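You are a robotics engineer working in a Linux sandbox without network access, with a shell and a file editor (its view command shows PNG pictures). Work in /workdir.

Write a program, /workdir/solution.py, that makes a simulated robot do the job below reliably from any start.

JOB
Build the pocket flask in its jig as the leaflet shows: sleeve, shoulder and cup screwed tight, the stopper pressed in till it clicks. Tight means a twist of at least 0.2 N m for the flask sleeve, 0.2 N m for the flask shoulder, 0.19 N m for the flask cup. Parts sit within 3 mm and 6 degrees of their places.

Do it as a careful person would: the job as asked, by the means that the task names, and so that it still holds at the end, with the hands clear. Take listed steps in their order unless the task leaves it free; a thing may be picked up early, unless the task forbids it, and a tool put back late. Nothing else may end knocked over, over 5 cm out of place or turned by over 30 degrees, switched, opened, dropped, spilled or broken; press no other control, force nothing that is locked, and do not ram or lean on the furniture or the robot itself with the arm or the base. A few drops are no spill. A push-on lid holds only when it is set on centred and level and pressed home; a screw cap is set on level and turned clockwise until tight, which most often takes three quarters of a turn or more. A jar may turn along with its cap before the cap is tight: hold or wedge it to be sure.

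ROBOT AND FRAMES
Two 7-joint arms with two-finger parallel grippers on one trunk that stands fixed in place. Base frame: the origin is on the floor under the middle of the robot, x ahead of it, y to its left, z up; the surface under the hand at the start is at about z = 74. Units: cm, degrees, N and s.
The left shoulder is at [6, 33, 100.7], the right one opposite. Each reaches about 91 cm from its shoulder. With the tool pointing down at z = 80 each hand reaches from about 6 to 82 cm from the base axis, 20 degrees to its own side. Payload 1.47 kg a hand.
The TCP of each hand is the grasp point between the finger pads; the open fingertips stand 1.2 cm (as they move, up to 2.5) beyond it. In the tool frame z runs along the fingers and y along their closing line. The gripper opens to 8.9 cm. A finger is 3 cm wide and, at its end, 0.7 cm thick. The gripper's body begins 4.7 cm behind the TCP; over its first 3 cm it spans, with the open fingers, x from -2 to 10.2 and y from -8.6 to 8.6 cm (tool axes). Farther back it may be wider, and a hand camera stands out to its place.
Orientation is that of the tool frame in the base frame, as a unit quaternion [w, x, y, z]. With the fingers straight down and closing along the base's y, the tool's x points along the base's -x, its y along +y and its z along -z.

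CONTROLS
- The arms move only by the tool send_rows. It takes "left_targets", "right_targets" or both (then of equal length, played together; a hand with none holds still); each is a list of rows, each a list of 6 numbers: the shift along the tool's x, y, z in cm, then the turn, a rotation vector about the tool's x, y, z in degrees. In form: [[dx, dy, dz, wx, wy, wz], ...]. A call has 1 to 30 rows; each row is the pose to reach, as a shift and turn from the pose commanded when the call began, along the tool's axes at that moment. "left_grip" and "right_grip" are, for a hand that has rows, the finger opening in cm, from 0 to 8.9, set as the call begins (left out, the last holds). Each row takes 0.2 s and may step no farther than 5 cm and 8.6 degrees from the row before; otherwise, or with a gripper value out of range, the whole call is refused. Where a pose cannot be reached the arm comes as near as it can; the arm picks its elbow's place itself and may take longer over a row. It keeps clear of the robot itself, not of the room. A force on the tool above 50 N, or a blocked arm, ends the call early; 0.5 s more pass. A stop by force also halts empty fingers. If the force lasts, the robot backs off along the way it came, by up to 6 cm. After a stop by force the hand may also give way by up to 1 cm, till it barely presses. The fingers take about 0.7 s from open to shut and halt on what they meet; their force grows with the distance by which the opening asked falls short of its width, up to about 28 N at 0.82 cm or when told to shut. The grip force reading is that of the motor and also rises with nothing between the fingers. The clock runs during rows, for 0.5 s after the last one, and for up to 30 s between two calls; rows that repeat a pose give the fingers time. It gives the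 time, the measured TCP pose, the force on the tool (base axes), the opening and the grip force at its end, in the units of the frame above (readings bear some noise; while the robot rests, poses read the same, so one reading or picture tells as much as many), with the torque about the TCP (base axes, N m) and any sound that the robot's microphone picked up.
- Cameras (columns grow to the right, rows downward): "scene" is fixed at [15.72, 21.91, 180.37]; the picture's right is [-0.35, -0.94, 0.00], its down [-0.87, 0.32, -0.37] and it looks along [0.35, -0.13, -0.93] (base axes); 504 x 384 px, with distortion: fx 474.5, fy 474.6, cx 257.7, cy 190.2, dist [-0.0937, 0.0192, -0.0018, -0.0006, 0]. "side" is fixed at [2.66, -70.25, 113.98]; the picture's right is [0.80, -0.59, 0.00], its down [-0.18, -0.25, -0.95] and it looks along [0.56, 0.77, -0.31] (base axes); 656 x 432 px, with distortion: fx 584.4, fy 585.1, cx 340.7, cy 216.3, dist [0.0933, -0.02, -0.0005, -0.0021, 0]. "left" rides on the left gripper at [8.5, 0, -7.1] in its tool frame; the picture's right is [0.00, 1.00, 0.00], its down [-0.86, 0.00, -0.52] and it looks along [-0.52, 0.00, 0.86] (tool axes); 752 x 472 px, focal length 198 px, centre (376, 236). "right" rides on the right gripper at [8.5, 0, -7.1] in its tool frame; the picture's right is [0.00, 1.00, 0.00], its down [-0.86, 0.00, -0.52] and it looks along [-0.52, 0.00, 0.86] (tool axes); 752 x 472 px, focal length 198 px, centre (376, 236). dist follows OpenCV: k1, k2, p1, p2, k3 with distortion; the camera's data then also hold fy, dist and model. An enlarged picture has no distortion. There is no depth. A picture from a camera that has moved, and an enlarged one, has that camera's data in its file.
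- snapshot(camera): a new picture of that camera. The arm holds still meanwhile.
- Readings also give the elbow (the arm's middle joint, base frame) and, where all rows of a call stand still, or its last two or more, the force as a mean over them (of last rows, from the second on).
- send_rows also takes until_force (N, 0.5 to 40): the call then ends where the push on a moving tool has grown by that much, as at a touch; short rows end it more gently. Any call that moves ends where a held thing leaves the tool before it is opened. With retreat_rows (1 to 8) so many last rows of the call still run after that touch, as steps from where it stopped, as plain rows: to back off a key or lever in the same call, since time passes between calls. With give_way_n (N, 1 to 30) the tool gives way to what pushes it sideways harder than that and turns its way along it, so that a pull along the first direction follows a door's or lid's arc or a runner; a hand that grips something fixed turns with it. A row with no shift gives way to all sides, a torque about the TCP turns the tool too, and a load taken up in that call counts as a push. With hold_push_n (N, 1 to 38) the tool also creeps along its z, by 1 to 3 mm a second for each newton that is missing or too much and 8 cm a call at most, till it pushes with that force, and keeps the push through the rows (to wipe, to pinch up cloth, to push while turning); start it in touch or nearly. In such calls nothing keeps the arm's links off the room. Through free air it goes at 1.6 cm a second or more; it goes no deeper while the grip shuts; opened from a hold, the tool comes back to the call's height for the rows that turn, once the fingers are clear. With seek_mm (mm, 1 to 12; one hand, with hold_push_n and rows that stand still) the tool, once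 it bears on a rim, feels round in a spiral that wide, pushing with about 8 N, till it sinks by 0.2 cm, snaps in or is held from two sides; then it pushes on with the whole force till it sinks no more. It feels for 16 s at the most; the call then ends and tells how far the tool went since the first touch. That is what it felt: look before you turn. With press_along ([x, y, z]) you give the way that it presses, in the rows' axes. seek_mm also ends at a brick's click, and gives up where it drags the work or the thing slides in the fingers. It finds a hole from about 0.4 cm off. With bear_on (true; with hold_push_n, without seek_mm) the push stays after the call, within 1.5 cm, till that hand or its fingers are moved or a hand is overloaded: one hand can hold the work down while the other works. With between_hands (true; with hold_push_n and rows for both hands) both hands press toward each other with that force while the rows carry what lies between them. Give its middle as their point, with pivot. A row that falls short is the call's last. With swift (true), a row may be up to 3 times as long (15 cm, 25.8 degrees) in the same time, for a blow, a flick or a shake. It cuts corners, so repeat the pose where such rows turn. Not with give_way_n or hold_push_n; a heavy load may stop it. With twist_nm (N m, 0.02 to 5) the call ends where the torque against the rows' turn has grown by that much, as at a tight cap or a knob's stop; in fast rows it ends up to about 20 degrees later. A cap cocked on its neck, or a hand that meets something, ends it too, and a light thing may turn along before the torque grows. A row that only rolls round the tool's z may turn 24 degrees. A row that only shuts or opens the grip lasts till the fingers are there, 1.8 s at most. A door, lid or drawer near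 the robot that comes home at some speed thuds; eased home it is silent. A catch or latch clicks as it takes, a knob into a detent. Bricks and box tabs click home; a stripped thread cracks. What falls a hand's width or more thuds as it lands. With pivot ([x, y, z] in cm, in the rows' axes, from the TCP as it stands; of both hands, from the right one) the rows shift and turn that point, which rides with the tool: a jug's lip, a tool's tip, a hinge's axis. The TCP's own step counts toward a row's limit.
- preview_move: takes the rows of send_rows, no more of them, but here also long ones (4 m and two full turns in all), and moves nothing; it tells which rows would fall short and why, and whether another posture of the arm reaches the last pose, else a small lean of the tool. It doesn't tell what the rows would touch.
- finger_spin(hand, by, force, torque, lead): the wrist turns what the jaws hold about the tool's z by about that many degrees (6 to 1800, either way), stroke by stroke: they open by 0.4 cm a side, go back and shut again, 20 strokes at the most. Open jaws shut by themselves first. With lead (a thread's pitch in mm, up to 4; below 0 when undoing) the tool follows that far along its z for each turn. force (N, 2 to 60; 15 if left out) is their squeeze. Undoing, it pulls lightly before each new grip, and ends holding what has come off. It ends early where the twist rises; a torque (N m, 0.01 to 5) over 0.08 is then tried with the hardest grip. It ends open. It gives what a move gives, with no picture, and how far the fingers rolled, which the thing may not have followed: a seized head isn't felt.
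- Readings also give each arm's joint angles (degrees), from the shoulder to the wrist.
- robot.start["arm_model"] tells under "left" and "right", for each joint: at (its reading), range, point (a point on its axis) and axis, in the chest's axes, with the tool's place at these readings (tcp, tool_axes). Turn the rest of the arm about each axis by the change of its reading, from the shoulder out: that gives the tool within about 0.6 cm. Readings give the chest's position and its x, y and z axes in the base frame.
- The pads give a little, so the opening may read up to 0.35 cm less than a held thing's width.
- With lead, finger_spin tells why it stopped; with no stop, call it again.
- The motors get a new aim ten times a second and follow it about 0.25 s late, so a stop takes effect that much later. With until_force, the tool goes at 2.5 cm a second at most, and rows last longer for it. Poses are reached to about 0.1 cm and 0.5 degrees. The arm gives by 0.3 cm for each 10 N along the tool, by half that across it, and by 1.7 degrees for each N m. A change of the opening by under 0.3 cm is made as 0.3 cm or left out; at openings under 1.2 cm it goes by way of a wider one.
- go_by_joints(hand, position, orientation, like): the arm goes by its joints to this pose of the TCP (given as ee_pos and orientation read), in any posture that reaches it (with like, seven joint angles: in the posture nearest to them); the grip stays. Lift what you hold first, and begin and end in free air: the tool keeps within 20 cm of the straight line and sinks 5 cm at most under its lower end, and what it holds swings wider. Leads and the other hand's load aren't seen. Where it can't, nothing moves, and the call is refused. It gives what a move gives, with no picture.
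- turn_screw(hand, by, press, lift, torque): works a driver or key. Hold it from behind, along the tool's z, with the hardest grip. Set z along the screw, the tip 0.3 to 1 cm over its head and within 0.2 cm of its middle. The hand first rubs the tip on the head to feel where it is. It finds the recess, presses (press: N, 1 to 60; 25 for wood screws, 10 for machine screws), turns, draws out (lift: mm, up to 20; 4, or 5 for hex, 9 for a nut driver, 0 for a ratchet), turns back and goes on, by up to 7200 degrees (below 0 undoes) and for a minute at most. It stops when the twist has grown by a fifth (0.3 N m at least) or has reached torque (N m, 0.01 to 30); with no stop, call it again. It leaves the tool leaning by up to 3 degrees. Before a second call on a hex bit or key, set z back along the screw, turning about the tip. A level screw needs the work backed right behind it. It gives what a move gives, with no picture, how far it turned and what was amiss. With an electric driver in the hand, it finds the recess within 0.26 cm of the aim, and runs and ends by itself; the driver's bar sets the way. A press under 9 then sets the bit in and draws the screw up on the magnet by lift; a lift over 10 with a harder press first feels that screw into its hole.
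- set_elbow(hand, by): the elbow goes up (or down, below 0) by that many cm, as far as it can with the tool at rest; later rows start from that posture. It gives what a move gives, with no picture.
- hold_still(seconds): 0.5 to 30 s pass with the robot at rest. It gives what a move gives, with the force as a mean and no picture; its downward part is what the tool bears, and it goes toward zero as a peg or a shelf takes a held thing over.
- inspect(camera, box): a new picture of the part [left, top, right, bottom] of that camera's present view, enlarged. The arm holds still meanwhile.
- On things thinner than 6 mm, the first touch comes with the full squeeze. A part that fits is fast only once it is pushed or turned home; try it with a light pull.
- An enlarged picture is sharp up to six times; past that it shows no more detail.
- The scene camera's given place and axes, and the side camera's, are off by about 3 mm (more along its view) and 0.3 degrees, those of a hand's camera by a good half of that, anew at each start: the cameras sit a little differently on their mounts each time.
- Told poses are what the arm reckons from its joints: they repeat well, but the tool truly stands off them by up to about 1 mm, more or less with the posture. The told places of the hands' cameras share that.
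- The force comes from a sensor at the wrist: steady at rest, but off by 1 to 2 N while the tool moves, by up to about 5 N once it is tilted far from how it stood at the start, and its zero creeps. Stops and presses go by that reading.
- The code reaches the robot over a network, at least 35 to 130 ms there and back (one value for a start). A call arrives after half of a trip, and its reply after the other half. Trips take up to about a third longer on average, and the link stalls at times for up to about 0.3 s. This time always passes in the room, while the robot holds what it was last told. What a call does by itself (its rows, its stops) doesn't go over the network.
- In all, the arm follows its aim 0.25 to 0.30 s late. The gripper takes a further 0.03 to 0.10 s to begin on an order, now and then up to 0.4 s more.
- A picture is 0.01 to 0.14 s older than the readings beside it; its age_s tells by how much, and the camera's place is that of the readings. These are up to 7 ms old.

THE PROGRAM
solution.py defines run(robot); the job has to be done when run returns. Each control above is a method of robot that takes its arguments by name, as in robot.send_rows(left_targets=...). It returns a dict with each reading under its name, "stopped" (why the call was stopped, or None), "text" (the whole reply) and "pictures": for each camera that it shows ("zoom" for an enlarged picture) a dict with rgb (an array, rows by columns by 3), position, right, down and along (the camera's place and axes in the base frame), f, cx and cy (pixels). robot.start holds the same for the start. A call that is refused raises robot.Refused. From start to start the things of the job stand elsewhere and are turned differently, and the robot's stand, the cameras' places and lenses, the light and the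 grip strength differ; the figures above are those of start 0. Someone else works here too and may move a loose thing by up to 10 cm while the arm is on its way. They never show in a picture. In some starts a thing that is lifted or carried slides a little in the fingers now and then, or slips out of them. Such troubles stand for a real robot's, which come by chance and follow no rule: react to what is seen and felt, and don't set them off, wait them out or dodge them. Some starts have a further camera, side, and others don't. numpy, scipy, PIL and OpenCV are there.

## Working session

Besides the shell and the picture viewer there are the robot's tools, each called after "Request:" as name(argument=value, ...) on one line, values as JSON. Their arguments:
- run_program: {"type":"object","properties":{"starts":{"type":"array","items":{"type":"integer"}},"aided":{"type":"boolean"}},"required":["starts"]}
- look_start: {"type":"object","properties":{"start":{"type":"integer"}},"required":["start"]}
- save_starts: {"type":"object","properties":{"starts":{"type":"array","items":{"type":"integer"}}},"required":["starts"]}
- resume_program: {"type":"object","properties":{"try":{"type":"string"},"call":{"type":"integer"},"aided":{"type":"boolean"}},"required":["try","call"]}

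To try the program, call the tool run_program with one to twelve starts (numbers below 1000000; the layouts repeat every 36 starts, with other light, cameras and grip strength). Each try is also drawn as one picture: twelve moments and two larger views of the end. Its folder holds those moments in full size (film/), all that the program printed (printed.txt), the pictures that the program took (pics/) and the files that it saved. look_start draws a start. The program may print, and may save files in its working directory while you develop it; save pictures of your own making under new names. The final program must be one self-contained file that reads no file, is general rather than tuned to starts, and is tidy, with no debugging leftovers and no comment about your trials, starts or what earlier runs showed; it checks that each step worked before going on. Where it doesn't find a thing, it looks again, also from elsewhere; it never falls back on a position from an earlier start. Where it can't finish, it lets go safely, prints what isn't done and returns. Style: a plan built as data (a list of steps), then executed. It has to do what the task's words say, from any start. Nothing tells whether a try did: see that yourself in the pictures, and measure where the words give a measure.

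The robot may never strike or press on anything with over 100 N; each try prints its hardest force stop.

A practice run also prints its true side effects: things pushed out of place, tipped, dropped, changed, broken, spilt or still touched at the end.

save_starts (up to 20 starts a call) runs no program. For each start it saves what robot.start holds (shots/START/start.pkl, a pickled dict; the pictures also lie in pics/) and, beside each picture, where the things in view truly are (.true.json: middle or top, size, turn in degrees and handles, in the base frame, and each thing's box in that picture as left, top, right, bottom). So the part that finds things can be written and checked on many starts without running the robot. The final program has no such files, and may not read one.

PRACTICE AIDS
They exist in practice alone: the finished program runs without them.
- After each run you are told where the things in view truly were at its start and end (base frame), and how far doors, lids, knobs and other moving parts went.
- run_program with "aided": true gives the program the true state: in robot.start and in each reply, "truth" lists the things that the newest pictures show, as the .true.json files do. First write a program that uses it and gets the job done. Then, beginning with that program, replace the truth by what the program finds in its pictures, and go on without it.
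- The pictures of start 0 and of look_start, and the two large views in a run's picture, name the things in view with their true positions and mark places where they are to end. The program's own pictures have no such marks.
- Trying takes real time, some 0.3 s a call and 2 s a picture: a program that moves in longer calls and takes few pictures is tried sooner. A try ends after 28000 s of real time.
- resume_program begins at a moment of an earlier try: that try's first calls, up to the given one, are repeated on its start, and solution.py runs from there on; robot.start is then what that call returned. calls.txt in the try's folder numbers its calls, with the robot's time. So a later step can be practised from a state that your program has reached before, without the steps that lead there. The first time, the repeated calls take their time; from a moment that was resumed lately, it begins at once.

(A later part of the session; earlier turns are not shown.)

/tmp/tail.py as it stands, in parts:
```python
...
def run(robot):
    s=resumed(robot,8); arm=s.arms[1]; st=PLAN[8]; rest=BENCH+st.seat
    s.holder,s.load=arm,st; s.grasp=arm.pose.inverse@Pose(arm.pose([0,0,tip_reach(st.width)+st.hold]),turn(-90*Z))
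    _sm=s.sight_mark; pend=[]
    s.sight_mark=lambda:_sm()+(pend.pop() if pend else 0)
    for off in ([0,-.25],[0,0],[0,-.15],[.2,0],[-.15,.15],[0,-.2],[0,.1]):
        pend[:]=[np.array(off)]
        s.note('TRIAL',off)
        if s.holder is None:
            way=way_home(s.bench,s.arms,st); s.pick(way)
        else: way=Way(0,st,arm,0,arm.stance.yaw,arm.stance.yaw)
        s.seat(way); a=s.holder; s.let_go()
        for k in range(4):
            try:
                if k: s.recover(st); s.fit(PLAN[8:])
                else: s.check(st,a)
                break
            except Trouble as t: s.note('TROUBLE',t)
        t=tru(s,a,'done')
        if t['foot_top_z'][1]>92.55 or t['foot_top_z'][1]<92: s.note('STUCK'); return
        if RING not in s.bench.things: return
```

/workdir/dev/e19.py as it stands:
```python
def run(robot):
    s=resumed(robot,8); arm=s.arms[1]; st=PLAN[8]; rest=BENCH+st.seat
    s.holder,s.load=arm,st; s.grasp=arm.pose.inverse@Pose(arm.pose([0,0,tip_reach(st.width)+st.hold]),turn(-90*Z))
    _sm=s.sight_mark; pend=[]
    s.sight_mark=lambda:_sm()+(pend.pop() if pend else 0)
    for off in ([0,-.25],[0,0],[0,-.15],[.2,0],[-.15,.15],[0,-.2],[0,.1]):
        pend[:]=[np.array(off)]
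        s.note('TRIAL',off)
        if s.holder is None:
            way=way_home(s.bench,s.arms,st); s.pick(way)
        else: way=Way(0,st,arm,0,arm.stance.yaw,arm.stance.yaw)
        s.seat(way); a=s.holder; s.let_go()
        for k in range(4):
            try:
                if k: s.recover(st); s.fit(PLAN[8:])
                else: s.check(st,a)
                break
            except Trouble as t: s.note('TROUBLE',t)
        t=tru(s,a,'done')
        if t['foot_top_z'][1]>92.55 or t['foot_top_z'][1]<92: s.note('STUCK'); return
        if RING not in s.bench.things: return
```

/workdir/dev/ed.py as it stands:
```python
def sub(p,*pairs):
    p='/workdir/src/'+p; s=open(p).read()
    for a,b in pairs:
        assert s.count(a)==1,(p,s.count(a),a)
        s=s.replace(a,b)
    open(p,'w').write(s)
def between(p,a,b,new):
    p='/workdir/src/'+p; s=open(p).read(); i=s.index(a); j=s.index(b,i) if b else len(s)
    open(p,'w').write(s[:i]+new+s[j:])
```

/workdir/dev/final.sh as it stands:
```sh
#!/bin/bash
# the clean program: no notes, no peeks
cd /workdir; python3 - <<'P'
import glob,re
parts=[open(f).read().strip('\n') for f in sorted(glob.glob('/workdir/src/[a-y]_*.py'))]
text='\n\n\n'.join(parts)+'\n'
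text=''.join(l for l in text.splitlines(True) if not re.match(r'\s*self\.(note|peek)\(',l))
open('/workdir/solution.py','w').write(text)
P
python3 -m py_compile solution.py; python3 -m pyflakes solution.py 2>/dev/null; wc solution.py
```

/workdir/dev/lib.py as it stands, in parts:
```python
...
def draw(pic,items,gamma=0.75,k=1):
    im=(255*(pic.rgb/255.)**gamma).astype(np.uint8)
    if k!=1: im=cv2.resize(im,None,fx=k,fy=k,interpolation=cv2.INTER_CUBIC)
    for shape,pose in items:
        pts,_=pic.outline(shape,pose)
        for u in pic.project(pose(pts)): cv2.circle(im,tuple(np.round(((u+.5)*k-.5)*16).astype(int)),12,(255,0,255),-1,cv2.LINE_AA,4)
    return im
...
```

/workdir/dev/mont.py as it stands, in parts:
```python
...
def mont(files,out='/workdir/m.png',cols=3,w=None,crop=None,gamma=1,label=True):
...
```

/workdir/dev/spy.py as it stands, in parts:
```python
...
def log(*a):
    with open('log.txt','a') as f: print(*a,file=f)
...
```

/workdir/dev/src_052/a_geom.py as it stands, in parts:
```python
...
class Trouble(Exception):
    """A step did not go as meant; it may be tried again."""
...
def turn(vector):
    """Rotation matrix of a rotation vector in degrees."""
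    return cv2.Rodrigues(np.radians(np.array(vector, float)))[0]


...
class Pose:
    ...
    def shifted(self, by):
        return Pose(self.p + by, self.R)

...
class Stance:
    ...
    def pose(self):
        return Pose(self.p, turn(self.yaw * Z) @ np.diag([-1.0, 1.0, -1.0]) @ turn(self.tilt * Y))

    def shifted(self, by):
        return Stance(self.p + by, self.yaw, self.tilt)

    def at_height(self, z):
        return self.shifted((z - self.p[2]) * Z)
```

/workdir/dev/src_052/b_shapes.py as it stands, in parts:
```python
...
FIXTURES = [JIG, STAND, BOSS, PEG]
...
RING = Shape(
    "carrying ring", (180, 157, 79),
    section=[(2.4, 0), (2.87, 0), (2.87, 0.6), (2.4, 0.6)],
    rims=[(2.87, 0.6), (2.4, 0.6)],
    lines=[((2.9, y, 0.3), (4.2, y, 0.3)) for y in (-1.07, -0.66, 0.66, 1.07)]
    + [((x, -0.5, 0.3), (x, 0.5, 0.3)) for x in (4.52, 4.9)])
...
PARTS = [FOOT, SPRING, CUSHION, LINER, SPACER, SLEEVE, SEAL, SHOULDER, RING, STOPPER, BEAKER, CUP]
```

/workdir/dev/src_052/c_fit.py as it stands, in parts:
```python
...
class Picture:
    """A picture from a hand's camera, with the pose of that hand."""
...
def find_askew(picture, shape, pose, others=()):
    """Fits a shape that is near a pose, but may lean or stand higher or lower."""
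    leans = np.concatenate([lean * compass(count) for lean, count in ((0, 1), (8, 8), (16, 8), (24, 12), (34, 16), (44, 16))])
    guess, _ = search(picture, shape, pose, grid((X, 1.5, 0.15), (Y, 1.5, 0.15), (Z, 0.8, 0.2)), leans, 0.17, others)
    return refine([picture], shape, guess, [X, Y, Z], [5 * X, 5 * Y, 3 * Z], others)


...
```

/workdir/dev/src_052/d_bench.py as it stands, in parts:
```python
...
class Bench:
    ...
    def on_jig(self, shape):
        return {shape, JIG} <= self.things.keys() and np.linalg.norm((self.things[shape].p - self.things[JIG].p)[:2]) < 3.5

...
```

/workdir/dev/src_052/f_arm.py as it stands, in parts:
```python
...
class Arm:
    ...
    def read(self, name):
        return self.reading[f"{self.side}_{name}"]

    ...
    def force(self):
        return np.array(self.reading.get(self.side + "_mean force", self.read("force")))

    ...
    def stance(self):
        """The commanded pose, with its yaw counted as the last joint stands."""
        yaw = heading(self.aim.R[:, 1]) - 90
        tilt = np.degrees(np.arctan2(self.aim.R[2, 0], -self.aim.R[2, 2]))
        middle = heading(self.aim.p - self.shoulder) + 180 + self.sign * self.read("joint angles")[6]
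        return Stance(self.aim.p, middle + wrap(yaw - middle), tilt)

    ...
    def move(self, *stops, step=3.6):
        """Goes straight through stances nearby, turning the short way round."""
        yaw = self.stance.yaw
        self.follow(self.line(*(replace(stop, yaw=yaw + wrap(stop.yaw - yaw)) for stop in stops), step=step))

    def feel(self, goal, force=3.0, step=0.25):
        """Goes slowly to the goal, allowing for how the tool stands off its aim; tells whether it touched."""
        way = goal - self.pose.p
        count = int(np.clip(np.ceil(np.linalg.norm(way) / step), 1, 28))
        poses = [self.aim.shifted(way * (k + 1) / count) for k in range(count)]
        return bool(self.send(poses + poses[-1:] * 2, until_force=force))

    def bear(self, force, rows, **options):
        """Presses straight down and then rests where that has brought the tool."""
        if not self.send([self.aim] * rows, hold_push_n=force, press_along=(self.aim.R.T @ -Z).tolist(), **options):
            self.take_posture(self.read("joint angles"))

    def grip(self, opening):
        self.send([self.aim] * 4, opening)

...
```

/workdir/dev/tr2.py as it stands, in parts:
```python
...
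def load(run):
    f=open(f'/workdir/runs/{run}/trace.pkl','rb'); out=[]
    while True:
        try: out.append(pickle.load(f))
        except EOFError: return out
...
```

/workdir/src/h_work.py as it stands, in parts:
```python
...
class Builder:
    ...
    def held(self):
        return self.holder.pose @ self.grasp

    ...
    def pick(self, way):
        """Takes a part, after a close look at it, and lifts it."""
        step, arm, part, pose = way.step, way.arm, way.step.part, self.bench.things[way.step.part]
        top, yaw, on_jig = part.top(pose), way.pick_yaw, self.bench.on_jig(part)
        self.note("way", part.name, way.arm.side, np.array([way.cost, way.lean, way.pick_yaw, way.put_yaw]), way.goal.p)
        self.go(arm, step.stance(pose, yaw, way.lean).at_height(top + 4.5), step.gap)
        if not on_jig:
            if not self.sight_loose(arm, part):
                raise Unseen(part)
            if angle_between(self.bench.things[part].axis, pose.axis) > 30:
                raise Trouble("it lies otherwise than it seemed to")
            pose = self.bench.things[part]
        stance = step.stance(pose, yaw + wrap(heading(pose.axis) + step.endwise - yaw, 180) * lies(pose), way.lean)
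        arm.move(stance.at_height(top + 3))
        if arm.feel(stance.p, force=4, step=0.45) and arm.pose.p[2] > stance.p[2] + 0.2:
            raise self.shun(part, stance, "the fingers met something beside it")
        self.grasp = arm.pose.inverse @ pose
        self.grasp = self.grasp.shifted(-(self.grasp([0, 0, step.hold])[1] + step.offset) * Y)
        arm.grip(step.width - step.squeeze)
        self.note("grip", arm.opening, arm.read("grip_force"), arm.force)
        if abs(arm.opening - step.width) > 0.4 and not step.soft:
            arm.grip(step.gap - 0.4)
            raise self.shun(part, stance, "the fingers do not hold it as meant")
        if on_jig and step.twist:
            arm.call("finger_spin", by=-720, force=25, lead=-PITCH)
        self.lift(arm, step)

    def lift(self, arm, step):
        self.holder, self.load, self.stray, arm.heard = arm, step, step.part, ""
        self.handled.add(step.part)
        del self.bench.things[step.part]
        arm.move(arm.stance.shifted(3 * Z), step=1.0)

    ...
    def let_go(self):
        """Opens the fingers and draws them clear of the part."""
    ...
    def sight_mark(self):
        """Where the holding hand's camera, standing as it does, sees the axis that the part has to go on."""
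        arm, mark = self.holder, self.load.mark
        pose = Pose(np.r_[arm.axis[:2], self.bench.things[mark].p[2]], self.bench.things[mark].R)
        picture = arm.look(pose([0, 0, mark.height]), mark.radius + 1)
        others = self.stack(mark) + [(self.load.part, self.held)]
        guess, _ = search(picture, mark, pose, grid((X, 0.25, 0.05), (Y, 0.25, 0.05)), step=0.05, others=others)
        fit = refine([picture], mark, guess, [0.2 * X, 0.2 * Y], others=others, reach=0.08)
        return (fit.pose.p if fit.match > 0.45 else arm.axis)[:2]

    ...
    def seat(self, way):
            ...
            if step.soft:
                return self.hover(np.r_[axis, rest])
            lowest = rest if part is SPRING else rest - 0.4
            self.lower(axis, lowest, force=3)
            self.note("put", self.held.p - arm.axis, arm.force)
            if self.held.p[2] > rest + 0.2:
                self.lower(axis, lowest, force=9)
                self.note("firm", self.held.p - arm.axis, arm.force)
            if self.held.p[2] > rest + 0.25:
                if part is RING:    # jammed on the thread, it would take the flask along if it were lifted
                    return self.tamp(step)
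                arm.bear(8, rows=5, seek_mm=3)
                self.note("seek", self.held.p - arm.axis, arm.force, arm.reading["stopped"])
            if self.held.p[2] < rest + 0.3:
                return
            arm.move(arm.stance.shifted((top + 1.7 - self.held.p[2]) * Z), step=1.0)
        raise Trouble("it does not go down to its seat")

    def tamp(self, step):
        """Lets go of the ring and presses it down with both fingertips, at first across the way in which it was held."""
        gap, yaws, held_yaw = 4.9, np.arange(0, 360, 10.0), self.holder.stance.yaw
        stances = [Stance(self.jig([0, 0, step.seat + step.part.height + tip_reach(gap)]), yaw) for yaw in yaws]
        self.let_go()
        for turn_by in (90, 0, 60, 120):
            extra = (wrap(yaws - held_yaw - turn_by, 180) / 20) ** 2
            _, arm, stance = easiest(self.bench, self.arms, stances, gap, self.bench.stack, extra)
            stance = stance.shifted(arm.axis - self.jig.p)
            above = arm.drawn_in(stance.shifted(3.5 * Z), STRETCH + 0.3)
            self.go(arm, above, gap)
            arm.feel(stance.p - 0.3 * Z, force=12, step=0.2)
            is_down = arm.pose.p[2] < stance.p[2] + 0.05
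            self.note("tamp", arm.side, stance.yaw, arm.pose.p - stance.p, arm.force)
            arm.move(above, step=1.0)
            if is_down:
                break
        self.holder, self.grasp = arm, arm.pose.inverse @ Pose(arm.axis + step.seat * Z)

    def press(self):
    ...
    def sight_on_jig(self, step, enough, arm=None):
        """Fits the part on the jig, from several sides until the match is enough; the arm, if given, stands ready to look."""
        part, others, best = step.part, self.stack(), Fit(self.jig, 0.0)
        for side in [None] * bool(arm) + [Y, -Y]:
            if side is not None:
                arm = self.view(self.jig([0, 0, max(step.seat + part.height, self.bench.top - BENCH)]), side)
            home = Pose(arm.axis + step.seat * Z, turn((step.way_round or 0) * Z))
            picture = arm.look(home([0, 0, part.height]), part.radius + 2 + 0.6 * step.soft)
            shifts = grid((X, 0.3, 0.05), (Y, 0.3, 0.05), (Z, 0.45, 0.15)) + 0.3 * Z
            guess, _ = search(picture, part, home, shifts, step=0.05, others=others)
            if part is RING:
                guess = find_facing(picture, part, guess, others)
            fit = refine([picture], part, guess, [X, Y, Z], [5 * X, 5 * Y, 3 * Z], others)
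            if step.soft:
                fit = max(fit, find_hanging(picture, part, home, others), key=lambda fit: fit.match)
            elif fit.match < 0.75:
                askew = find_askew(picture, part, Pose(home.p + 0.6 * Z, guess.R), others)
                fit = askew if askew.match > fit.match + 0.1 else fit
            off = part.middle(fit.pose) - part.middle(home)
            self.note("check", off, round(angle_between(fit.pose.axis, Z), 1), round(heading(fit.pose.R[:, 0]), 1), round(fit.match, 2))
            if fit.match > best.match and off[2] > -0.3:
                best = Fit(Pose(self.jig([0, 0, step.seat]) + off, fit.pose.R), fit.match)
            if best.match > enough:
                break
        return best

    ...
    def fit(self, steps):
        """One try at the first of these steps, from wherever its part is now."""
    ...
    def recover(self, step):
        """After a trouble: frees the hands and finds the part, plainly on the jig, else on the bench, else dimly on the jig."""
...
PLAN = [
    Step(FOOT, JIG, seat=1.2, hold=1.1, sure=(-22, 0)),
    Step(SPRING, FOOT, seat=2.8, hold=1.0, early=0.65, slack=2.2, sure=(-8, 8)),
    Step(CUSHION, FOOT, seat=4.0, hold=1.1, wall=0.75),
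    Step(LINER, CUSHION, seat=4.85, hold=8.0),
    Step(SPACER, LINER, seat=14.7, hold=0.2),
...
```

```bash
cd /workdir/dev; cat > ed_t.py <<'E'
from ed import *
sub('h_work.py',
('''            arm.move(above, step=1.0)
            if is_down:''','''            arm.grip(step.gap)      # or the ring might stay wedged between the fingers
            arm.move(above, step=1.0)
            if is_down:'''),
('''        arm.move(stance.at_height(top + 3))
        if arm.feel(''','''        arm.move(stance.at_height(top + 3))
        unloaded = arm.force[2]
        if arm.feel('''),
('''        self.lift(arm, step)

    def lift(self, arm, step):
        self.holder, self.load, self.stray, arm.heard = arm, step, step.part, ""
        self.handled.add(step.part)
        del self.bench.things[step.part]
''','''        self.holder, self.load, self.stray, arm.heard = arm, step, part, ""
        self.handled.add(part)
        del self.bench.things[part]
        for _ in range(3 if on_jig and part is RING else 0):
            arm.move(arm.stance.shifted(0.7 * Z), step=0.35)
            self.note("weigh", unloaded - arm.force[2])
            if unloaded - arm.force[2] > 1.8:   # the flask's weight
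                arm.feel(stance.p, force=4)
                self.tamp(step)
                self.let_go()
                raise Trouble("it is jammed on the thread")
'''),
('''        return (fit.pose.p if fit.match''','''        if fit.match < 0.22:
            raise Trouble(f"the {mark.name} does not show where it was")
        return (fit.pose.p if fit.match'''),
('''        self.holder, self.grasp = arm, arm.pose.inverse @ Pose(arm.axis + step.seat * Z)
''','''        self.holder, self.grasp = arm, arm.pose.inverse @ Pose(arm.axis + step.seat * Z, turn(step.way_round * Z))
'''),
)
E
python3 ed_t.py; grep -n "\.lift(" ../src/*.py; sed -n '/def pick/,/def sight_held/p' ../src/h_work.py
python3 - <<'E'
s=open('e19.py').read()
s=s.replace("([0,-.25],[0,0],[0,-.15],[.2,0],[-.15,.15],[0,-.2],[0,.1])","([0,0],[0,-.2],[0,-.2],[0,.2],[0,-.25])")
s=s.replace("if k: s.recover(st); s.fit(PLAN[8:])","if k and not s.bench.on_jig(RING): break\n                elif k: s.recover(st); s.fit(PLAN[8:])")
open('e19.py','w').write(s)
E
cd ..; cat dev/e8.py /tmp/pre.py dev/e19.py > /tmp/tail.py; dev/build.sh /tmp/tail.py
```

```text
    def pick(self, way):
        """Takes a part, after a close look at it, and lifts it."""
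        step, arm, part, pose = way.step, way.arm, way.step.part, self.bench.things[way.step.part]
        top, yaw, on_jig = part.top(pose), way.pick_yaw, self.bench.on_jig(part)
        self.note("way", part.name, way.arm.side, np.array([way.cost, way.lean, way.pick_yaw, way.put_yaw]), way.goal.p)
        self.go(arm, step.stance(pose, yaw, way.lean).at_height(top + 4.5), step.gap)
        if not on_jig:
            if not self.sight_loose(arm, part):
                raise Unseen(part)
            if angle_between(self.bench.things[part].axis, pose.axis) > 30:
                raise Trouble("it lies otherwise than it seemed to")
            pose = self.bench.things[part]
        stance = step.stance(pose, yaw + wrap(heading(pose.axis) + step.endwise - yaw, 180) * lies(pose), way.lean)
        arm.move(stance.at_height(top + 3))
        unloaded = arm.force[2]
        if arm.feel(stance.p, force=4, step=0.45) and arm.pose.p[2] > stance.p[2] + 0.2:
            raise self.shun(part, stance, "the fingers met something beside it")
        self.grasp = arm.pose.inverse @ pose
        self.grasp = self.grasp.shifted(-(self.grasp([0, 0, step.hold])[1] + step.offset) * Y)
        arm.grip(step.width - step.squeeze)
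        self.note("grip", arm.opening, arm.read("grip_force"), arm.force)
        if abs(arm.opening - step.width) > 0.4 and not step.soft:
            arm.grip(step.gap - 0.4)
            raise self.shun(part, stance, "the fingers do not hold it as meant")
        if on_jig and step.twist:
            arm.call("finger_spin", by=-720, force=25, lead=-PITCH)
        self.holder, self.load, self.stray, arm.heard = arm, step, part, ""
        self.handled.add(part)
        del self.bench.things[part]
        for _ in range(3 if on_jig and part is RING else 0):
            arm.move(arm.stance.shifted(0.7 * Z), step=0.35)
            self.note("weigh", unloaded - arm.force[2])
            if unloaded - arm.force[2] > 1.8:   # the flask's weight
                arm.feel(stance.p, force=4)
                self.tamp(step)
                self.let_go()
                raise Trouble("it is jammed on the thread")
        arm.move(arm.stance.shifted(3 * Z), step=1.0)

    def sight_held(self):
```

Request:
resume_program(try="052_start337", call=256, aided=true)

```text
start 337: the program ran to its end; ended at 866 s after 88 calls; force stops 0; side effects: none; picture: runs/056_start337/film.png
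truly, at the start (base frame, cm): flask foot middle [34.5, 23.9, 75.6], turned 100.0 degrees; foot spring middle [47.5, -18.7, 74.8], turned 83.0 degrees; liner cushion middle [59.6, 13.2, 75.1], turned 78.0 degrees; slim glass liner middle [64.8, -7.4, 80.2], turned -37.0 degrees; spacer ring middle [36.7, 13.5, 74.6], turned 67.0 degrees; neck seal middle [33.9, -11.9, 74.4], turned -166.0 degrees; carrying ring middle [57.5, -20.6, 76.3], turned -90.0 degrees; inner beaker middle [41.8, -32.8, 75.3], turned -107.0 degrees; flask sleeve middle [50.7, 30.4, 76.9], turned 19.0 degrees; flask shoulder middle [51.4, -5.9, 76.0], turned -54.0 degrees; flask stopper middle [41.3, -6.8, 75.3], turned 94.0 degrees; flask cup middle [64.2, 2.3, 76.0], turned 134.0 degrees; temperature probe middle [40.7, -46.4, 74.7], turned 0.0 degrees; test flask middle [59.5, -50.0, 83.9], turned -90.0 degrees; temperature probe middle [48.7, -46.4, 74.7], turned 0.0 degrees; temperature probe middle [44.7, -47.6, 74.7], turned 0.0 degrees
truly, at the end (base frame, cm): flask foot middle [51.5, 4.0, 76.8], turned 90.0 degrees; slim glass liner middle [51.6, 4.0, 85.1], turned -36.0 degrees; neck seal middle [51.6, 4.0, 91.2], turned -162.0 degrees; carrying ring middle [51.5, 2.9, 93.0], turned -93.0 degrees; inner beaker middle [41.8, -32.8, 75.3], turned -107.0 degrees; flask sleeve middle [51.5, 3.9, 84.1], turned 79.0 degrees; flask shoulder middle [51.5, 3.9, 92.0], turned 127.0 degrees; flask stopper middle [41.3, -6.8, 75.3], turned 94.0 degrees; flask cup middle [64.2, 2.3, 76.0], turned 134.0 degrees; test flask middle [59.5, -50.0, 83.9], turned -90.0 degrees; leaflet middle [81.8, 1.9, 87.3], turned -95.0 degrees; temperature probe middle [48.7, -46.4, 74.7], turned 0.0 degrees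; temperature probe middle [40.7, -46.4, 74.7], turned 0.0 degrees; temperature probe middle [44.7, -47.6, 74.7], turned 0.0 degrees; temperature probe middle [36.7, -47.6, 74.7], turned 0.0 degrees; test flask middle [59.5, -56.6, 83.9], turned -90.0 degrees
```

```bash
cd /workdir; cut -c1-130 runs/056*/log.txt | grep -v "    fit\|TRUTH\| grip " | head -120
```

```text
 [2 698s] TRIAL [0, 0]
 [7 704s] put [ 0.041 -0.065 19.207] [ 0.1 -0.3  0.2]
 [8 706s] firm [ 0.114  0.039 18.807] [ 0.  -0.6  0.4]
 [14 728s] tamp left 180.0 [ 0.053 -0.042 -0.122] [-0.91  1.45  3.57]
 [19 734s] check [ 0.142 -0.105 -0.141] 0.8 -90.6 0.75
 [21 734s] T done z [91.8, 92.4] tilt 0 yaw -91.0 shoulder [51.5, 4.0, 92.0] 0
 [21 734s] TRIAL [0, -0.2]
 [21 734s] way carrying ring left [ 0.545  0.    60.    60.   ] [51.327  4.012 91.9  ]
 [27 747s] weigh -0.15999999999999998
 [28 749s] weigh 0.17
 [29 750s] weigh 0.09000000000000001
 [36 760s] put [ 0.144 -0.203 19.366] [-1.1  1.   0.7]
 [37 762s] firm [ 0.184 -0.233 19.356] [-1.   1.4  0.7]
 [42 775s] tamp left 150.0 [ 0.023 -0.082 -0.112] [-0.89  2.26  3.66]
 [47 781s] check [ 0.16  -0.062 -0.088] 0.2 -91.0 0.72
 [49 781s] T done z [91.8, 92.4] tilt 0 yaw -91.0 shoulder [51.5, 4.0, 92.0] 0
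 [49 781s] TRIAL [0, -0.2]
 [49 781s] way carrying ring left [ 0.545  0.    60.    60.   ] [51.327  4.012 91.9  ]
 [55 798s] weigh 0.31
 [56 799s] weigh -0.020000000000000018
 [57 801s] weigh 0.04999999999999999
 [64 811s] put [ 0.093 -0.295 19.326] [-0.4  1.4  0.8]
 [65 812s] firm [ 0.133 -0.315 19.286] [-0.6  0.9 -0.1]
 [69 823s] tamp left 150.0 [0.063 0.018 1.448] [-0.6  1.8  2.7]
 [73 835s] tamp left 60.0 [ 0.233 -0.172  0.808] [-0.6  1.   3. ]
 [77 846s] tamp left 120.0 [ 0.083 -0.002  1.238] [-0.1  1.6  2.3]
 [81 856s] tamp left 180.0 [-0.037 -0.002  1.238] [-0.6  0.9  0. ]
 [86 862s] check [-0.013 -0.226 -0.209] 1.2 -90.2 0.68
 [88 862s] T done z [91.7, 94.2] tilt 13 yaw -93.0 shoulder [51.5, 3.9, 92.0] 0
 [88 862s] STUCK
```

```bash
cd /workdir/dev; grep -n "def find_askew" -A16 ../src/c_fit.py; grep -n "def find_facing" -A14 ../src/c_fit.py; ls ../runs/056_start337/*.pkl | tail -3; cat > v1.py <<'E'
from pic import *
import glob
f=sorted(glob.glob('/workdir/runs/056_start337/k*sight_on_jig.pkl'))[-1]
rgb,d,N=pickle.load(open(f,'rb'))
p=Picture.__new__(Picture); p.__dict__.update(d); p.rgb=rgb; p.tool=Pose(*d['tool']); p._slopes={}
S={s.name:s for s in PARTS+FIXTURES}
items=[(S[n],Pose(a,b)) for n,a,b in N]; others=items[1:]
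home=Pose(np.array([51.327,4.012,91.9]),turn(-90*Z))
a=find_askew(p,RING,Pose(home.p+.6*Z,home.R),others); print(a.match,a.pose.p-home.p,a.pose.axis)
mont([draw(p,[items[0]]),draw(p,[(RING,a.pose)])])
E
python3 v1.py
```

```text
155:def find_askew(picture, shape, pose, others=()):
156-    """Fits a shape that is near a pose, but may lean or stand higher or lower."""
157-    leans = np.concatenate([lean * compass(count) for lean, count in ((0, 1), (8, 8), (16, 8), (24, 12), (34, 16), (44, 16))])
158-    guess, _ = search(picture, shape, pose, grid((X, 1.5, 0.15), (Y, 1.5, 0.15), (Z, 0.8, 0.2)), leans, 0.17, others)
159-    return refine([picture], shape, guess, [X, Y, Z], [5 * X, 5 * Y, 3 * Z], others)
160-
161-
162-def find_hanging(picture, shape, home, others):
163-    """Fits a ring that has caught on the neck it belongs on: the more it leans, the farther it has slid to that side."""
164-    poses = [home.turned(tilt * np.cross(Z, way), shape.middle(home)).shifted(min(0.018 * tilt, 0.68) * way + 0.22 * Z)
165-             for tilt in range(8, 53, 6) for way in compass(8 + tilt // 2)]
166-    guess, _ = best_of(picture, shape, poses, grid((X, 0.24, 0.08), (Y, 0.24, 0.08), (Z, 0.1, 0.1)), step=0.08, others=others)
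167-    return refine([picture], shape, guess, [0.3 * X, 0.3 * Y, 0.2 * Z], [5 * X, 5 * Y], others)
168-
169-
170-def find_facing(picture, shape, pose, others=()):
171-    """Turns the pose of the foot or the ring about its axis until its hexagon or its loop fits."""
170:def find_facing(picture, shape, pose, others=()):
171-    """Turns the pose of the foot or the ring about its axis until its hexagon or its loop fits."""
172-    key, reach, give = (FOOT_HEXAGON, 30, 0.1) if shape is FOOT else (RING_LOOP, 180, 0.02)
173-    guess, _ = search(picture, key, pose, grid((Z, 0.15, 0.05)), span(reach, 1)[:, None] * pose.axis, 0.05, others)
174-    return Pose(pose.p, refine([picture], key, guess, give * np.eye(3), [3 * pose.axis], others, reach=0.08).pose.R)
175-
176-
177-def find_lying(picture, shape, pose, either_way, others=()):
178-    """Fits a long shape that lies near a pose, perhaps with one end propped up."""
179-    side = unit(np.cross(pose.axis, Z))
180-    level = resting(shape, shape.spot(pose), heading(pose.axis), 90)
181-    starts = [way.turned(pitch * side, shape.middle(level)).shifted(np.radians(abs(pitch)) * shape.height / 2 * Z)
182-              for way in [level, shape.flipped(level)][:1 + either_way] for pitch in (0, 5, -5)]
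183-    guess, _ = best_of(picture, shape, starts, grid((level.axis, 3, 0.2), (side, 1.4, 0.14)), grid((Z, 12, 3)), 0.2, others)
184-    guess, _ = search(picture, shape, guess, grid((level.axis, 0.3, 0.1), (side, 0.2, 0.05)), grid((Z, 2, 1)), 0.1, others)
../runs/056_start337/k008_062_flask_shoulder_sight_mark.pkl
../runs/056_start337/k009_086_carrying_ring_sight_on_jig.pkl
../runs/056_start337/trace.pkl
0.5863874345549738 [ 0.33 -0.16  0.61] [0.08 0.09 0.99]
```

View /workdir/m.png

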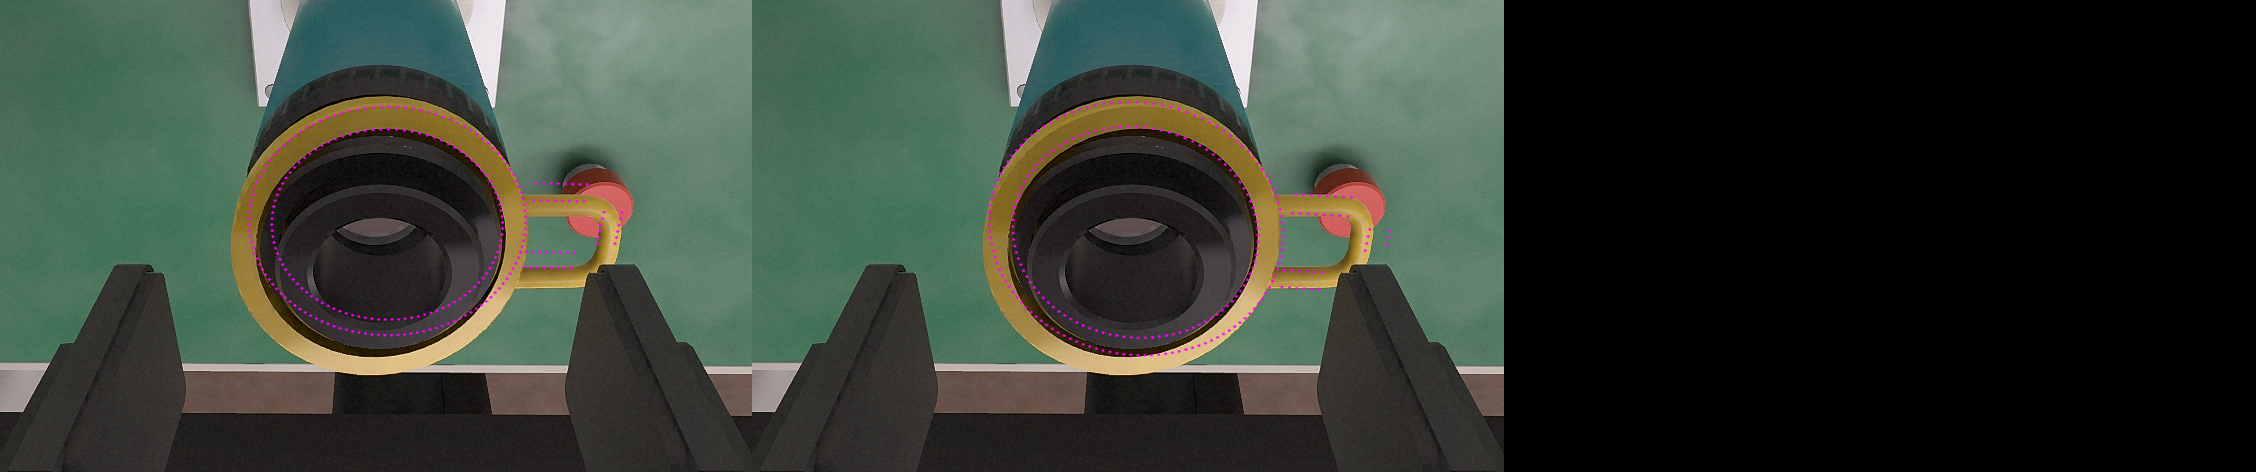

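```bash
cd /workdir/dev; python3 - <<'E'
import glob,re
v=[]
for f in sorted(glob.glob('/workdir/runs/0[2-4]*/log.txt')):
    on=False
    for l in open(f):
        if ' way ' in l: on='carrying ring' in l
        if on and '] check ' in l: v.append((float(l.split()[-1]),re.findall(r'check \[(.*?)\]',l)[0].split()[2]))
print(sorted(v))
E
cat > v1.py <<'E'
from pic import *
import glob
def ld(f):
    rgb,d,N=pickle.load(open(f,'rb'))
    p=Picture.__new__(Picture); p.__dict__.update(d); p.rgb=rgb; p.tool=Pose(*d['tool']); p._slopes={}
    S={s.name:s for s in PARTS+FIXTURES}
    return p,[(S[n],Pose(a,b)) for n,a,b in N]
for f in sorted(glob.glob('/workdir/runs/05[46]_start337/k*sight_on_jig.pkl')):
  p,items=ld(f); others=items[1:]
  home=Pose(np.array([51.327,4.012,91.9]),turn(-90*Z)); print(f[-45:])
  for up in (.6,1.1,1.4):
    t=time.time(); a=find_askew(p,RING,Pose(home.p+up*Z,home.R),others); print('  ',up,round(a.match,2),a.pose.p-home.p,a.pose.axis,round(time.time()-t,1))
E
python3 v1.py; sed -n '/^def best_of/,/^def find_askew/p' ../src/c_fit.py
```

```text
[(0.53, '-0.863'), (0.64, '-0.108'), (0.66, '-0.136'), (0.66, '0.019'), (0.68, '-0.017'), (0.68, '-0.053'), (0.68, '-0.848'), (0.69, '-0.003'), (0.69, '-0.078'), (0.7, '-0.016'), (0.71, '-0.031'), (0.71, '-0.042'), (0.72, '-0.024'), (0.72, '-0.026'), (0.73, '-0.084'), (0.73, '0.015'), (0.74, '-0.029'), (0.74, '-0.043'), (0.74, '-0.046'), (0.74, '-0.074'), (0.74, '-0.135'), (0.74, '0.011'), (0.75, '-0.025'), (0.75, '-0.036'), (0.75, '0.015'), (0.75, '0.021'), (0.76, '-0.059'), (0.76, '-0.108'), (0.77, '-0.01'), (0.78, '-0.121'), (0.79, '-0.023'), (0.79, '-0.027'), (0.79, '-0.041'), (0.79, '-0.065'), (0.79, '-0.084'), (0.8, '-0.011'), (0.8, '-0.013'), (0.8, '-0.044'), (0.8, '-0.08'), (0.81, '-0.019'), (0.81, '-0.126'),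 (0.81, '-0.145'), (0.82, '-0.063'), (0.82, '-0.08'), (0.82, '-0.123'), (0.84, '-0.017'), (0.85, '-0.056'), (0.85, '-0.06')]
rt337/k003_018_carrying_ring_sight_on_jig.pkl
   0.6 0.78 [ 0.14 -0.13 -0.16] [0.01 0.01 1.  ] 4.2
   1.1 0.78 [ 0.16 -0.12 -0.12] [0.01 0.   1.  ] 4.7
   1.4 0.56 [-12.09  -0.39  -7.65] [-0.7  -0.04  0.72] 4.7
rt337/k006_041_carrying_ring_sight_on_jig.pkl
   0.6 0.92 [ 0.16 -0.33  1.1 ] [-0.19 -0.35  0.92] 4.1
   1.1 0.92 [ 0.16 -0.33  1.1 ] [-0.19 -0.35  0.92] 4.8
   1.4 0.9 [ 0.16 -0.32  1.09] [-0.18 -0.35  0.92] 4.8
rt337/k003_019_carrying_ring_sight_on_jig.pkl
   0.6 0.78 [ 0.19 -0.12 -0.11] [ 0.01 -0.01  1.  ] 4.2
   1.1 0.53 [ 0.09 -0.02  0.51] [ 0.31 -0.07  0.95] 4.4
   1.4 1.0 [-9.79 -0.05 -5.71] [-0.68  0.    0.73] 4.5
rt337/k006_047_carrying_ring_sight_on_jig.pkl
   0.6 0.69 [ 0.17 -0.01 -0.18] [-0.02 -0.02  1.  ] 4.4
   1.1 0.72 [ 0.24 -0.09 -0.01] [-0.02  0.02  1.  ] 4.7
   1.4 0.73 [ 0.25 -0.09 -0.01] [-0.02  0.02  1.  ] 5.5
rt337/k009_086_carrying_ring_sight_on_jig.pkl
   0.6 0.59 [ 0.33 -0.16  0.61] [0.08 0.09 0.99] 5.0
   1.1 0.89 [ 0.28 -0.06  0.93] [ 0.19 -0.11  0.98] 4.9
   1.4 0.7 [ 0.31 -0.04  0.87] [ 0.25 -0.09  0.96] 4.4
def best_of(picture, shape, poses, *more, **options):
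    """The same search from several poses."""
    return max((search(picture, shape, pose, *more, **options) for pose in poses), key=lambda found: found[1])


def refine(pictures, shape, pose, slides, pivots=(), others=(), reach=0.14):
    """Draws a pose onto the edges. Slides and pivots are the ways it may move, each as long as its doubt."""
    slides, pivots = np.reshape(slides, (-1, 3)), np.reshape(pivots, (-1, 3))
    if not shape.lines:
        pivots = pivots - np.outer(pivots @ unit(pose.axis), unit(pose.axis))    # a turn about its axis does not show
    middle = shape.middle(pose)

    def moved(x):
        return pose.turned(x[len(slides):] @ pivots, middle).shifted(x[:len(slides)] @ slides)

    def misses(x):
        at = moved(x)
        return np.concatenate([((picture.project(at(points)) - uv) * normals).sum(1) * scale
                               for picture, points, uv, normals, scale in found])

    x = np.zeros(len(slides) + len(pivots))
    for width in (reach, 0.09, 0.06, 0.05):
        found, expected = [], 0
        for picture in pictures:
            points, normals = picture.outline(shape, moved(x), others)
            if len(points) < 12:
                continue
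            scale = np.linalg.norm(middle - picture.eye) / picture.f
            offsets = span(max(width / scale, 2.0) + 0.5, 0.5)
            uv = picture.project(moved(x)(points))
            strength = picture.edge_strength(uv[:, None] + offsets[:, None] * normals[:, None], normals[:, None], 1.0)
            before, here, after = strength[:, :-2], strength[:, 1:-1], strength[:, 2:]
            peaks = (here >= before) & (here > after) & (here > 0.008)
            rank = peaks * here / (here + 0.02) / (1 + (offsets[1:-1] * scale / width * 1.5) ** 2)
            rows = np.flatnonzero(peaks.any(1))
            k = rank[rows].argmax(1)
            a, b, c = before[rows, k], here[rows, k], after[rows, k]
            offset = offsets[k + 1] + 0.25 * (a - c) / (a - 2 * b + c)
            found.append((picture, points[rows], uv[rows] + offset[:, None] * normals[rows], normals[rows], scale))
            expected += len(points)
        if sum(len(entry[1]) for entry in found) < 12:
            return Fit(pose, 0.0)
        noise = width / 4
        x = least_squares(lambda x: np.r_[misses(x) / noise, x], x, loss="cauchy").x
    return Fit(moved(x), float((np.abs(misses(x)) < 0.03).sum() / expected), expected)


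def find_askew(picture, shape, pose, others=()):
```

```bash
cd /workdir/dev; cat > ed_t.py <<'E'
from ed import *
sub('h_work.py',
('''            elif fit.match < 0.75:
                askew = find_askew(picture, part, Pose(home.p + 0.6 * Z, guess.R), others)
                fit = askew if askew.match > fit.match + 0.1 else fit
''','''            for raised in () if step.soft else (0.6, 1.1):
                askew = find_askew(picture, part, Pose(home.p + raised * Z, guess.R), others) if fit.match < 0.75 else fit
                fit = askew if askew.match > fit.match + 0.1 and np.linalg.norm(askew.pose.p - home.p) < 4 else fit
'''),
)
E
python3 ed_t.py
python3 - <<'E'
s=open('e19.py').read()
s=s.replace("([0,0],[0,-.2],[0,-.2],[0,.2],[0,-.25])","([0,0],[0,-.22],[0,-.25],[0,-.22],[0,.22])")
open('e19.py','w').write(s)
E
cd ..; cat dev/e8.py /tmp/pre.py dev/e19.py > /tmp/tail.py; dev/build.sh /tmp/tail.py
```

```text
(no output)
```

Request:
resume_program(try="052_start337", call=256, aided=true)

```text
start 337: the program ran to its end; ended at 973 s after 107 calls; force stops 0; side effects: none; picture: runs/057_start337/film.png
truly, at the start (base frame, cm): flask foot middle [34.5, 23.9, 75.6], turned 100.0 degrees; foot spring middle [47.5, -18.7, 74.8], turned 83.0 degrees; liner cushion middle [59.6, 13.2, 75.1], turned 78.0 degrees; slim glass liner middle [64.8, -7.4, 80.2], turned -37.0 degrees; spacer ring middle [36.7, 13.5, 74.6], turned 67.0 degrees; neck seal middle [33.9, -11.9, 74.4], turned -166.0 degrees; carrying ring middle [57.5, -20.6, 76.3], turned -90.0 degrees; inner beaker middle [41.8, -32.8, 75.3], turned -107.0 degrees; flask sleeve middle [50.7, 30.4, 76.9], turned 19.0 degrees; flask shoulder middle [51.4, -5.9, 76.0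], turned -54.0 degrees; flask stopper middle [41.3, -6.8, 75.3], turned 94.0 degrees; flask cup middle [64.2, 2.3, 76.0], turned 134.0 degrees; temperature probe middle [40.7, -46.4, 74.7], turned 0.0 degrees; test flask middle [59.5, -50.0, 83.9], turned -90.0 degrees; temperature probe middle [48.7, -46.4, 74.7], turned 0.0 degrees; temperature probe middle [44.7, -47.6, 74.7], turned 0.0 degrees
truly, at the end (base frame, cm): flask foot middle [51.5, 4.0, 76.8], turned 89.0 degrees; slim glass liner middle [51.6, 4.0, 85.1], turned -37.0 degrees; neck seal middle [51.6, 4.1, 91.2], turned -163.0 degrees; carrying ring middle [48.7, -3.6, 74.9], turned -35.0 degrees; inner beaker middle [41.8, -32.8, 75.3], turned -107.0 degrees; flask sleeve middle [51.5, 4.0, 84.1], turned 78.0 degrees; flask shoulder middle [51.5, 4.0, 92.0], turned 126.0 degrees; flask stopper middle [40.3, -7.5, 75.3], turned 106.0 degrees; flask cup middle [64.2, 2.3, 76.0], turned 134.0 degrees; leaflet middle [81.8, 1.9, 87.3], turned -95.0 degrees
```

```bash
cd /workdir; cut -c1-130 runs/057*/log.txt | grep -v "    fit\|TRUTH\| grip " | head -120
```

```text
 [2 698s] TRIAL [0, 0]
 [7 706s] put [ 0.004 -0.069 17.846] [ 0.  -0.5  0.6]
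 [10 709s] check [-0.013 -0.09  -0.092] 0.9 -92.2 0.8
 [12 709s] T done z [91.8, 92.4] tilt 0 yaw -91.0 shoulder [51.5, 4.0, 92.0] 0
 [12 709s] TRIAL [0, -0.22]
 [12 709s] way carrying ring left [ 0.545  0.    60.    60.   ] [51.327  4.012 91.9  ]
 [19 729s] weigh 0.009999999999999981
 [20 731s] weigh -0.28
 [21 732s] weigh -0.4
 [28 742s] put [ 0.087 -0.27  19.353] [-1.   1.4  0.5]
 [29 744s] firm [ 0.087 -0.31  19.303] [-0.8  1.1  0. ]
 [35 762s] tamp right 330.0 [0.117 0.019 0.058] [-1.04 -1.48  7.18]
 [41 782s] tamp left 240.0 [ 0.083 -0.082  1.398] [-0.4  1.4  2.4]
 [47 802s] tamp right 300.0 [-0.013  0.069  0.058] [-0.33 -0.71  4.8 ]
 [53 820s] tamp left 180.0 [-0.007 -0.042 -0.332] [-0.16  0.73  0.39]
 [58 826s] check [-1.698 -0.782  1.722] 43.7 155.8 1.0
 [59 826s] TROUBLE it sits askew
 [61 839s] check [ 0.164 -0.066 -0.182] 2.1 -4.9 0.45
 [63 855s] check [ 0.207  0.043 -0.377] 2.3 29.6 0.5
SURVEY [51.327  4.012] wall 53.8 rack -48.8 leaflet 20.1 carrying ring [49.2 -2.8 74.3] [ 47.  -44.6  74.3] [ 44.  -38.4  74.3] [3
    cup[64.2  2.2 76. ] beake[ 41.8 -33.   75.3] stopp[40.4 -7.6 75.3] ring[49.2 -2.8 74.3]
 [98 939s] loose carrying ring [48.961 -2.708 75.243] [-0.003 -0.275  0.962] 0.78
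 [98 939s] way carrying ring right [  8.667  -8.    290.    240.   ] [51.327  4.012 91.9  ]
 [102 967s] loose carrying ring [49.095 -2.545 75.243] [-0.006 -0.275  0.962] 0.87
 [106 973s] TROUBLE the fingers do not hold it as meant
 [107 973s] T done z [73.4, 76.4] tilt 16 yaw -35.0 shoulder [51.5, 4.0, 92.0] 0
 [107 973s] STUCK
```

```bash
cd /workdir/dev; grep -n "class Fit" -A6 ../src/c_fit.py; grep -n "Fit = " ../src/*.py; cat > ed_t.py <<'E'
from ed import *
sub('h_work.py',
('''            if self.held.p[2] > rest + 0.25:
                if part is RING:    # jammed on the thread, it would take the flask along if it were lifted
                    return self.tamp(step)
                arm.bear(8''','''            if self.held.p[2] > rest + 0.25 and part is not RING:
                arm.bear(8'''),
('''                return
            arm.move(arm.stance.shifted((top + 1.7''','''                return
            if part is RING and self.held.p[2] < rest + 1.2:    # cocked on the thread, it would take the flask up with it
                return self.tamp(step)
            arm.move(arm.stance.shifted((top + 1.7'''),
('for turn_by in (90, 0, 60, 120):','for turn_by in (90, 0):'),
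('is_down = arm.pose.p[2] < stance.p[2] + 0.05','gave_way = arm.pose.p[2] < stance.p[2] + 0.7'),
('if is_down:','if gave_way:'),
)
E
python3 ed_t.py; sed -n '/def seat/,/def press/p' ../src/h_work.py | tail -42
```

```text
85:class Fit:
86-    pose: Pose
87-    match: float            # share of the expected edges that were found in their place
88-    expected: int = 0       # how many points of edges that were
89-
90-
91-def search(picture, shape, pose, shifts, turns=((0, 0, 0),), step=0.1, others=()):
                       else 0 if step.way_round is None else wrap(step.way_round - facing))
            stance = self.level(np.r_[axis, top + 0.6], turn_by)
            arm.move(stance.at_height(max(stance.p[2] + 1.1, arm.aim.p[2])), stance, step=1.5)
            if step.soft:
                return self.hover(np.r_[axis, rest])
            lowest = rest if part is SPRING else rest - 0.4
            self.lower(axis, lowest, force=3)
            self.note("put", self.held.p - arm.axis, arm.force)
            if self.held.p[2] > rest + 0.2:
                self.lower(axis, lowest, force=9)
                self.note("firm", self.held.p - arm.axis, arm.force)
            if self.held.p[2] > rest + 0.25 and part is not RING:
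                arm.bear(8, rows=5, seek_mm=3)
                self.note("seek", self.held.p - arm.axis, arm.force, arm.reading["stopped"])
            if self.held.p[2] < rest + 0.3:
                return
            if part is RING and self.held.p[2] < rest + 1.2:    # cocked on the thread, it would take the flask up with it
                return self.tamp(step)
            arm.move(arm.stance.shifted((top + 1.7 - self.held.p[2]) * Z), step=1.0)
        raise Trouble("it does not go down to its seat")

    def tamp(self, step):
        """Lets go of the ring and presses it down with both fingertips, at first across the way in which it was held."""
        gap, yaws, held_yaw = 4.9, np.arange(0, 360, 10.0), self.holder.stance.yaw
        stances = [Stance(self.jig([0, 0, step.seat + step.part.height + tip_reach(gap)]), yaw) for yaw in yaws]
        self.let_go()
        for turn_by in (90, 0):
            extra = (wrap(yaws - held_yaw - turn_by, 180) / 20) ** 2
            _, arm, stance = easiest(self.bench, self.arms, stances, gap, self.bench.stack, extra)
            stance = stance.shifted(arm.axis - self.jig.p)
            above = arm.drawn_in(stance.shifted(3.5 * Z), STRETCH + 0.3)
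            self.go(arm, above, gap)
            arm.feel(stance.p - 0.3 * Z, force=12, step=0.2)
            gave_way = arm.pose.p[2] < stance.p[2] + 0.7
            self.note("tamp", arm.side, stance.yaw, arm.pose.p - stance.p, arm.force)
            arm.grip(step.gap)      # or the ring might stay wedged between the fingers
            arm.move(above, step=1.0)
            if gave_way:
                break
        self.holder, self.grasp = arm, arm.pose.inverse @ Pose(arm.axis + step.seat * Z, turn(step.way_round * Z))

    def press(self):
```

```bash
cd /workdir/dev; cat > ed_t.py <<'E'
from ed import *
sub('h_work.py',
('np.linalg.norm(askew.pose.p - home.p) < 4 else fit','askew.expected > fit.expected / 3 else fit'),
)
E
python3 ed_t.py; cd ..; dev/final.sh; cp solution.py dev/solution_058.py; rm -rf dev/src_058; cp -r src dev/src_058
```

```text
  1947  12497 100648 solution.py
```

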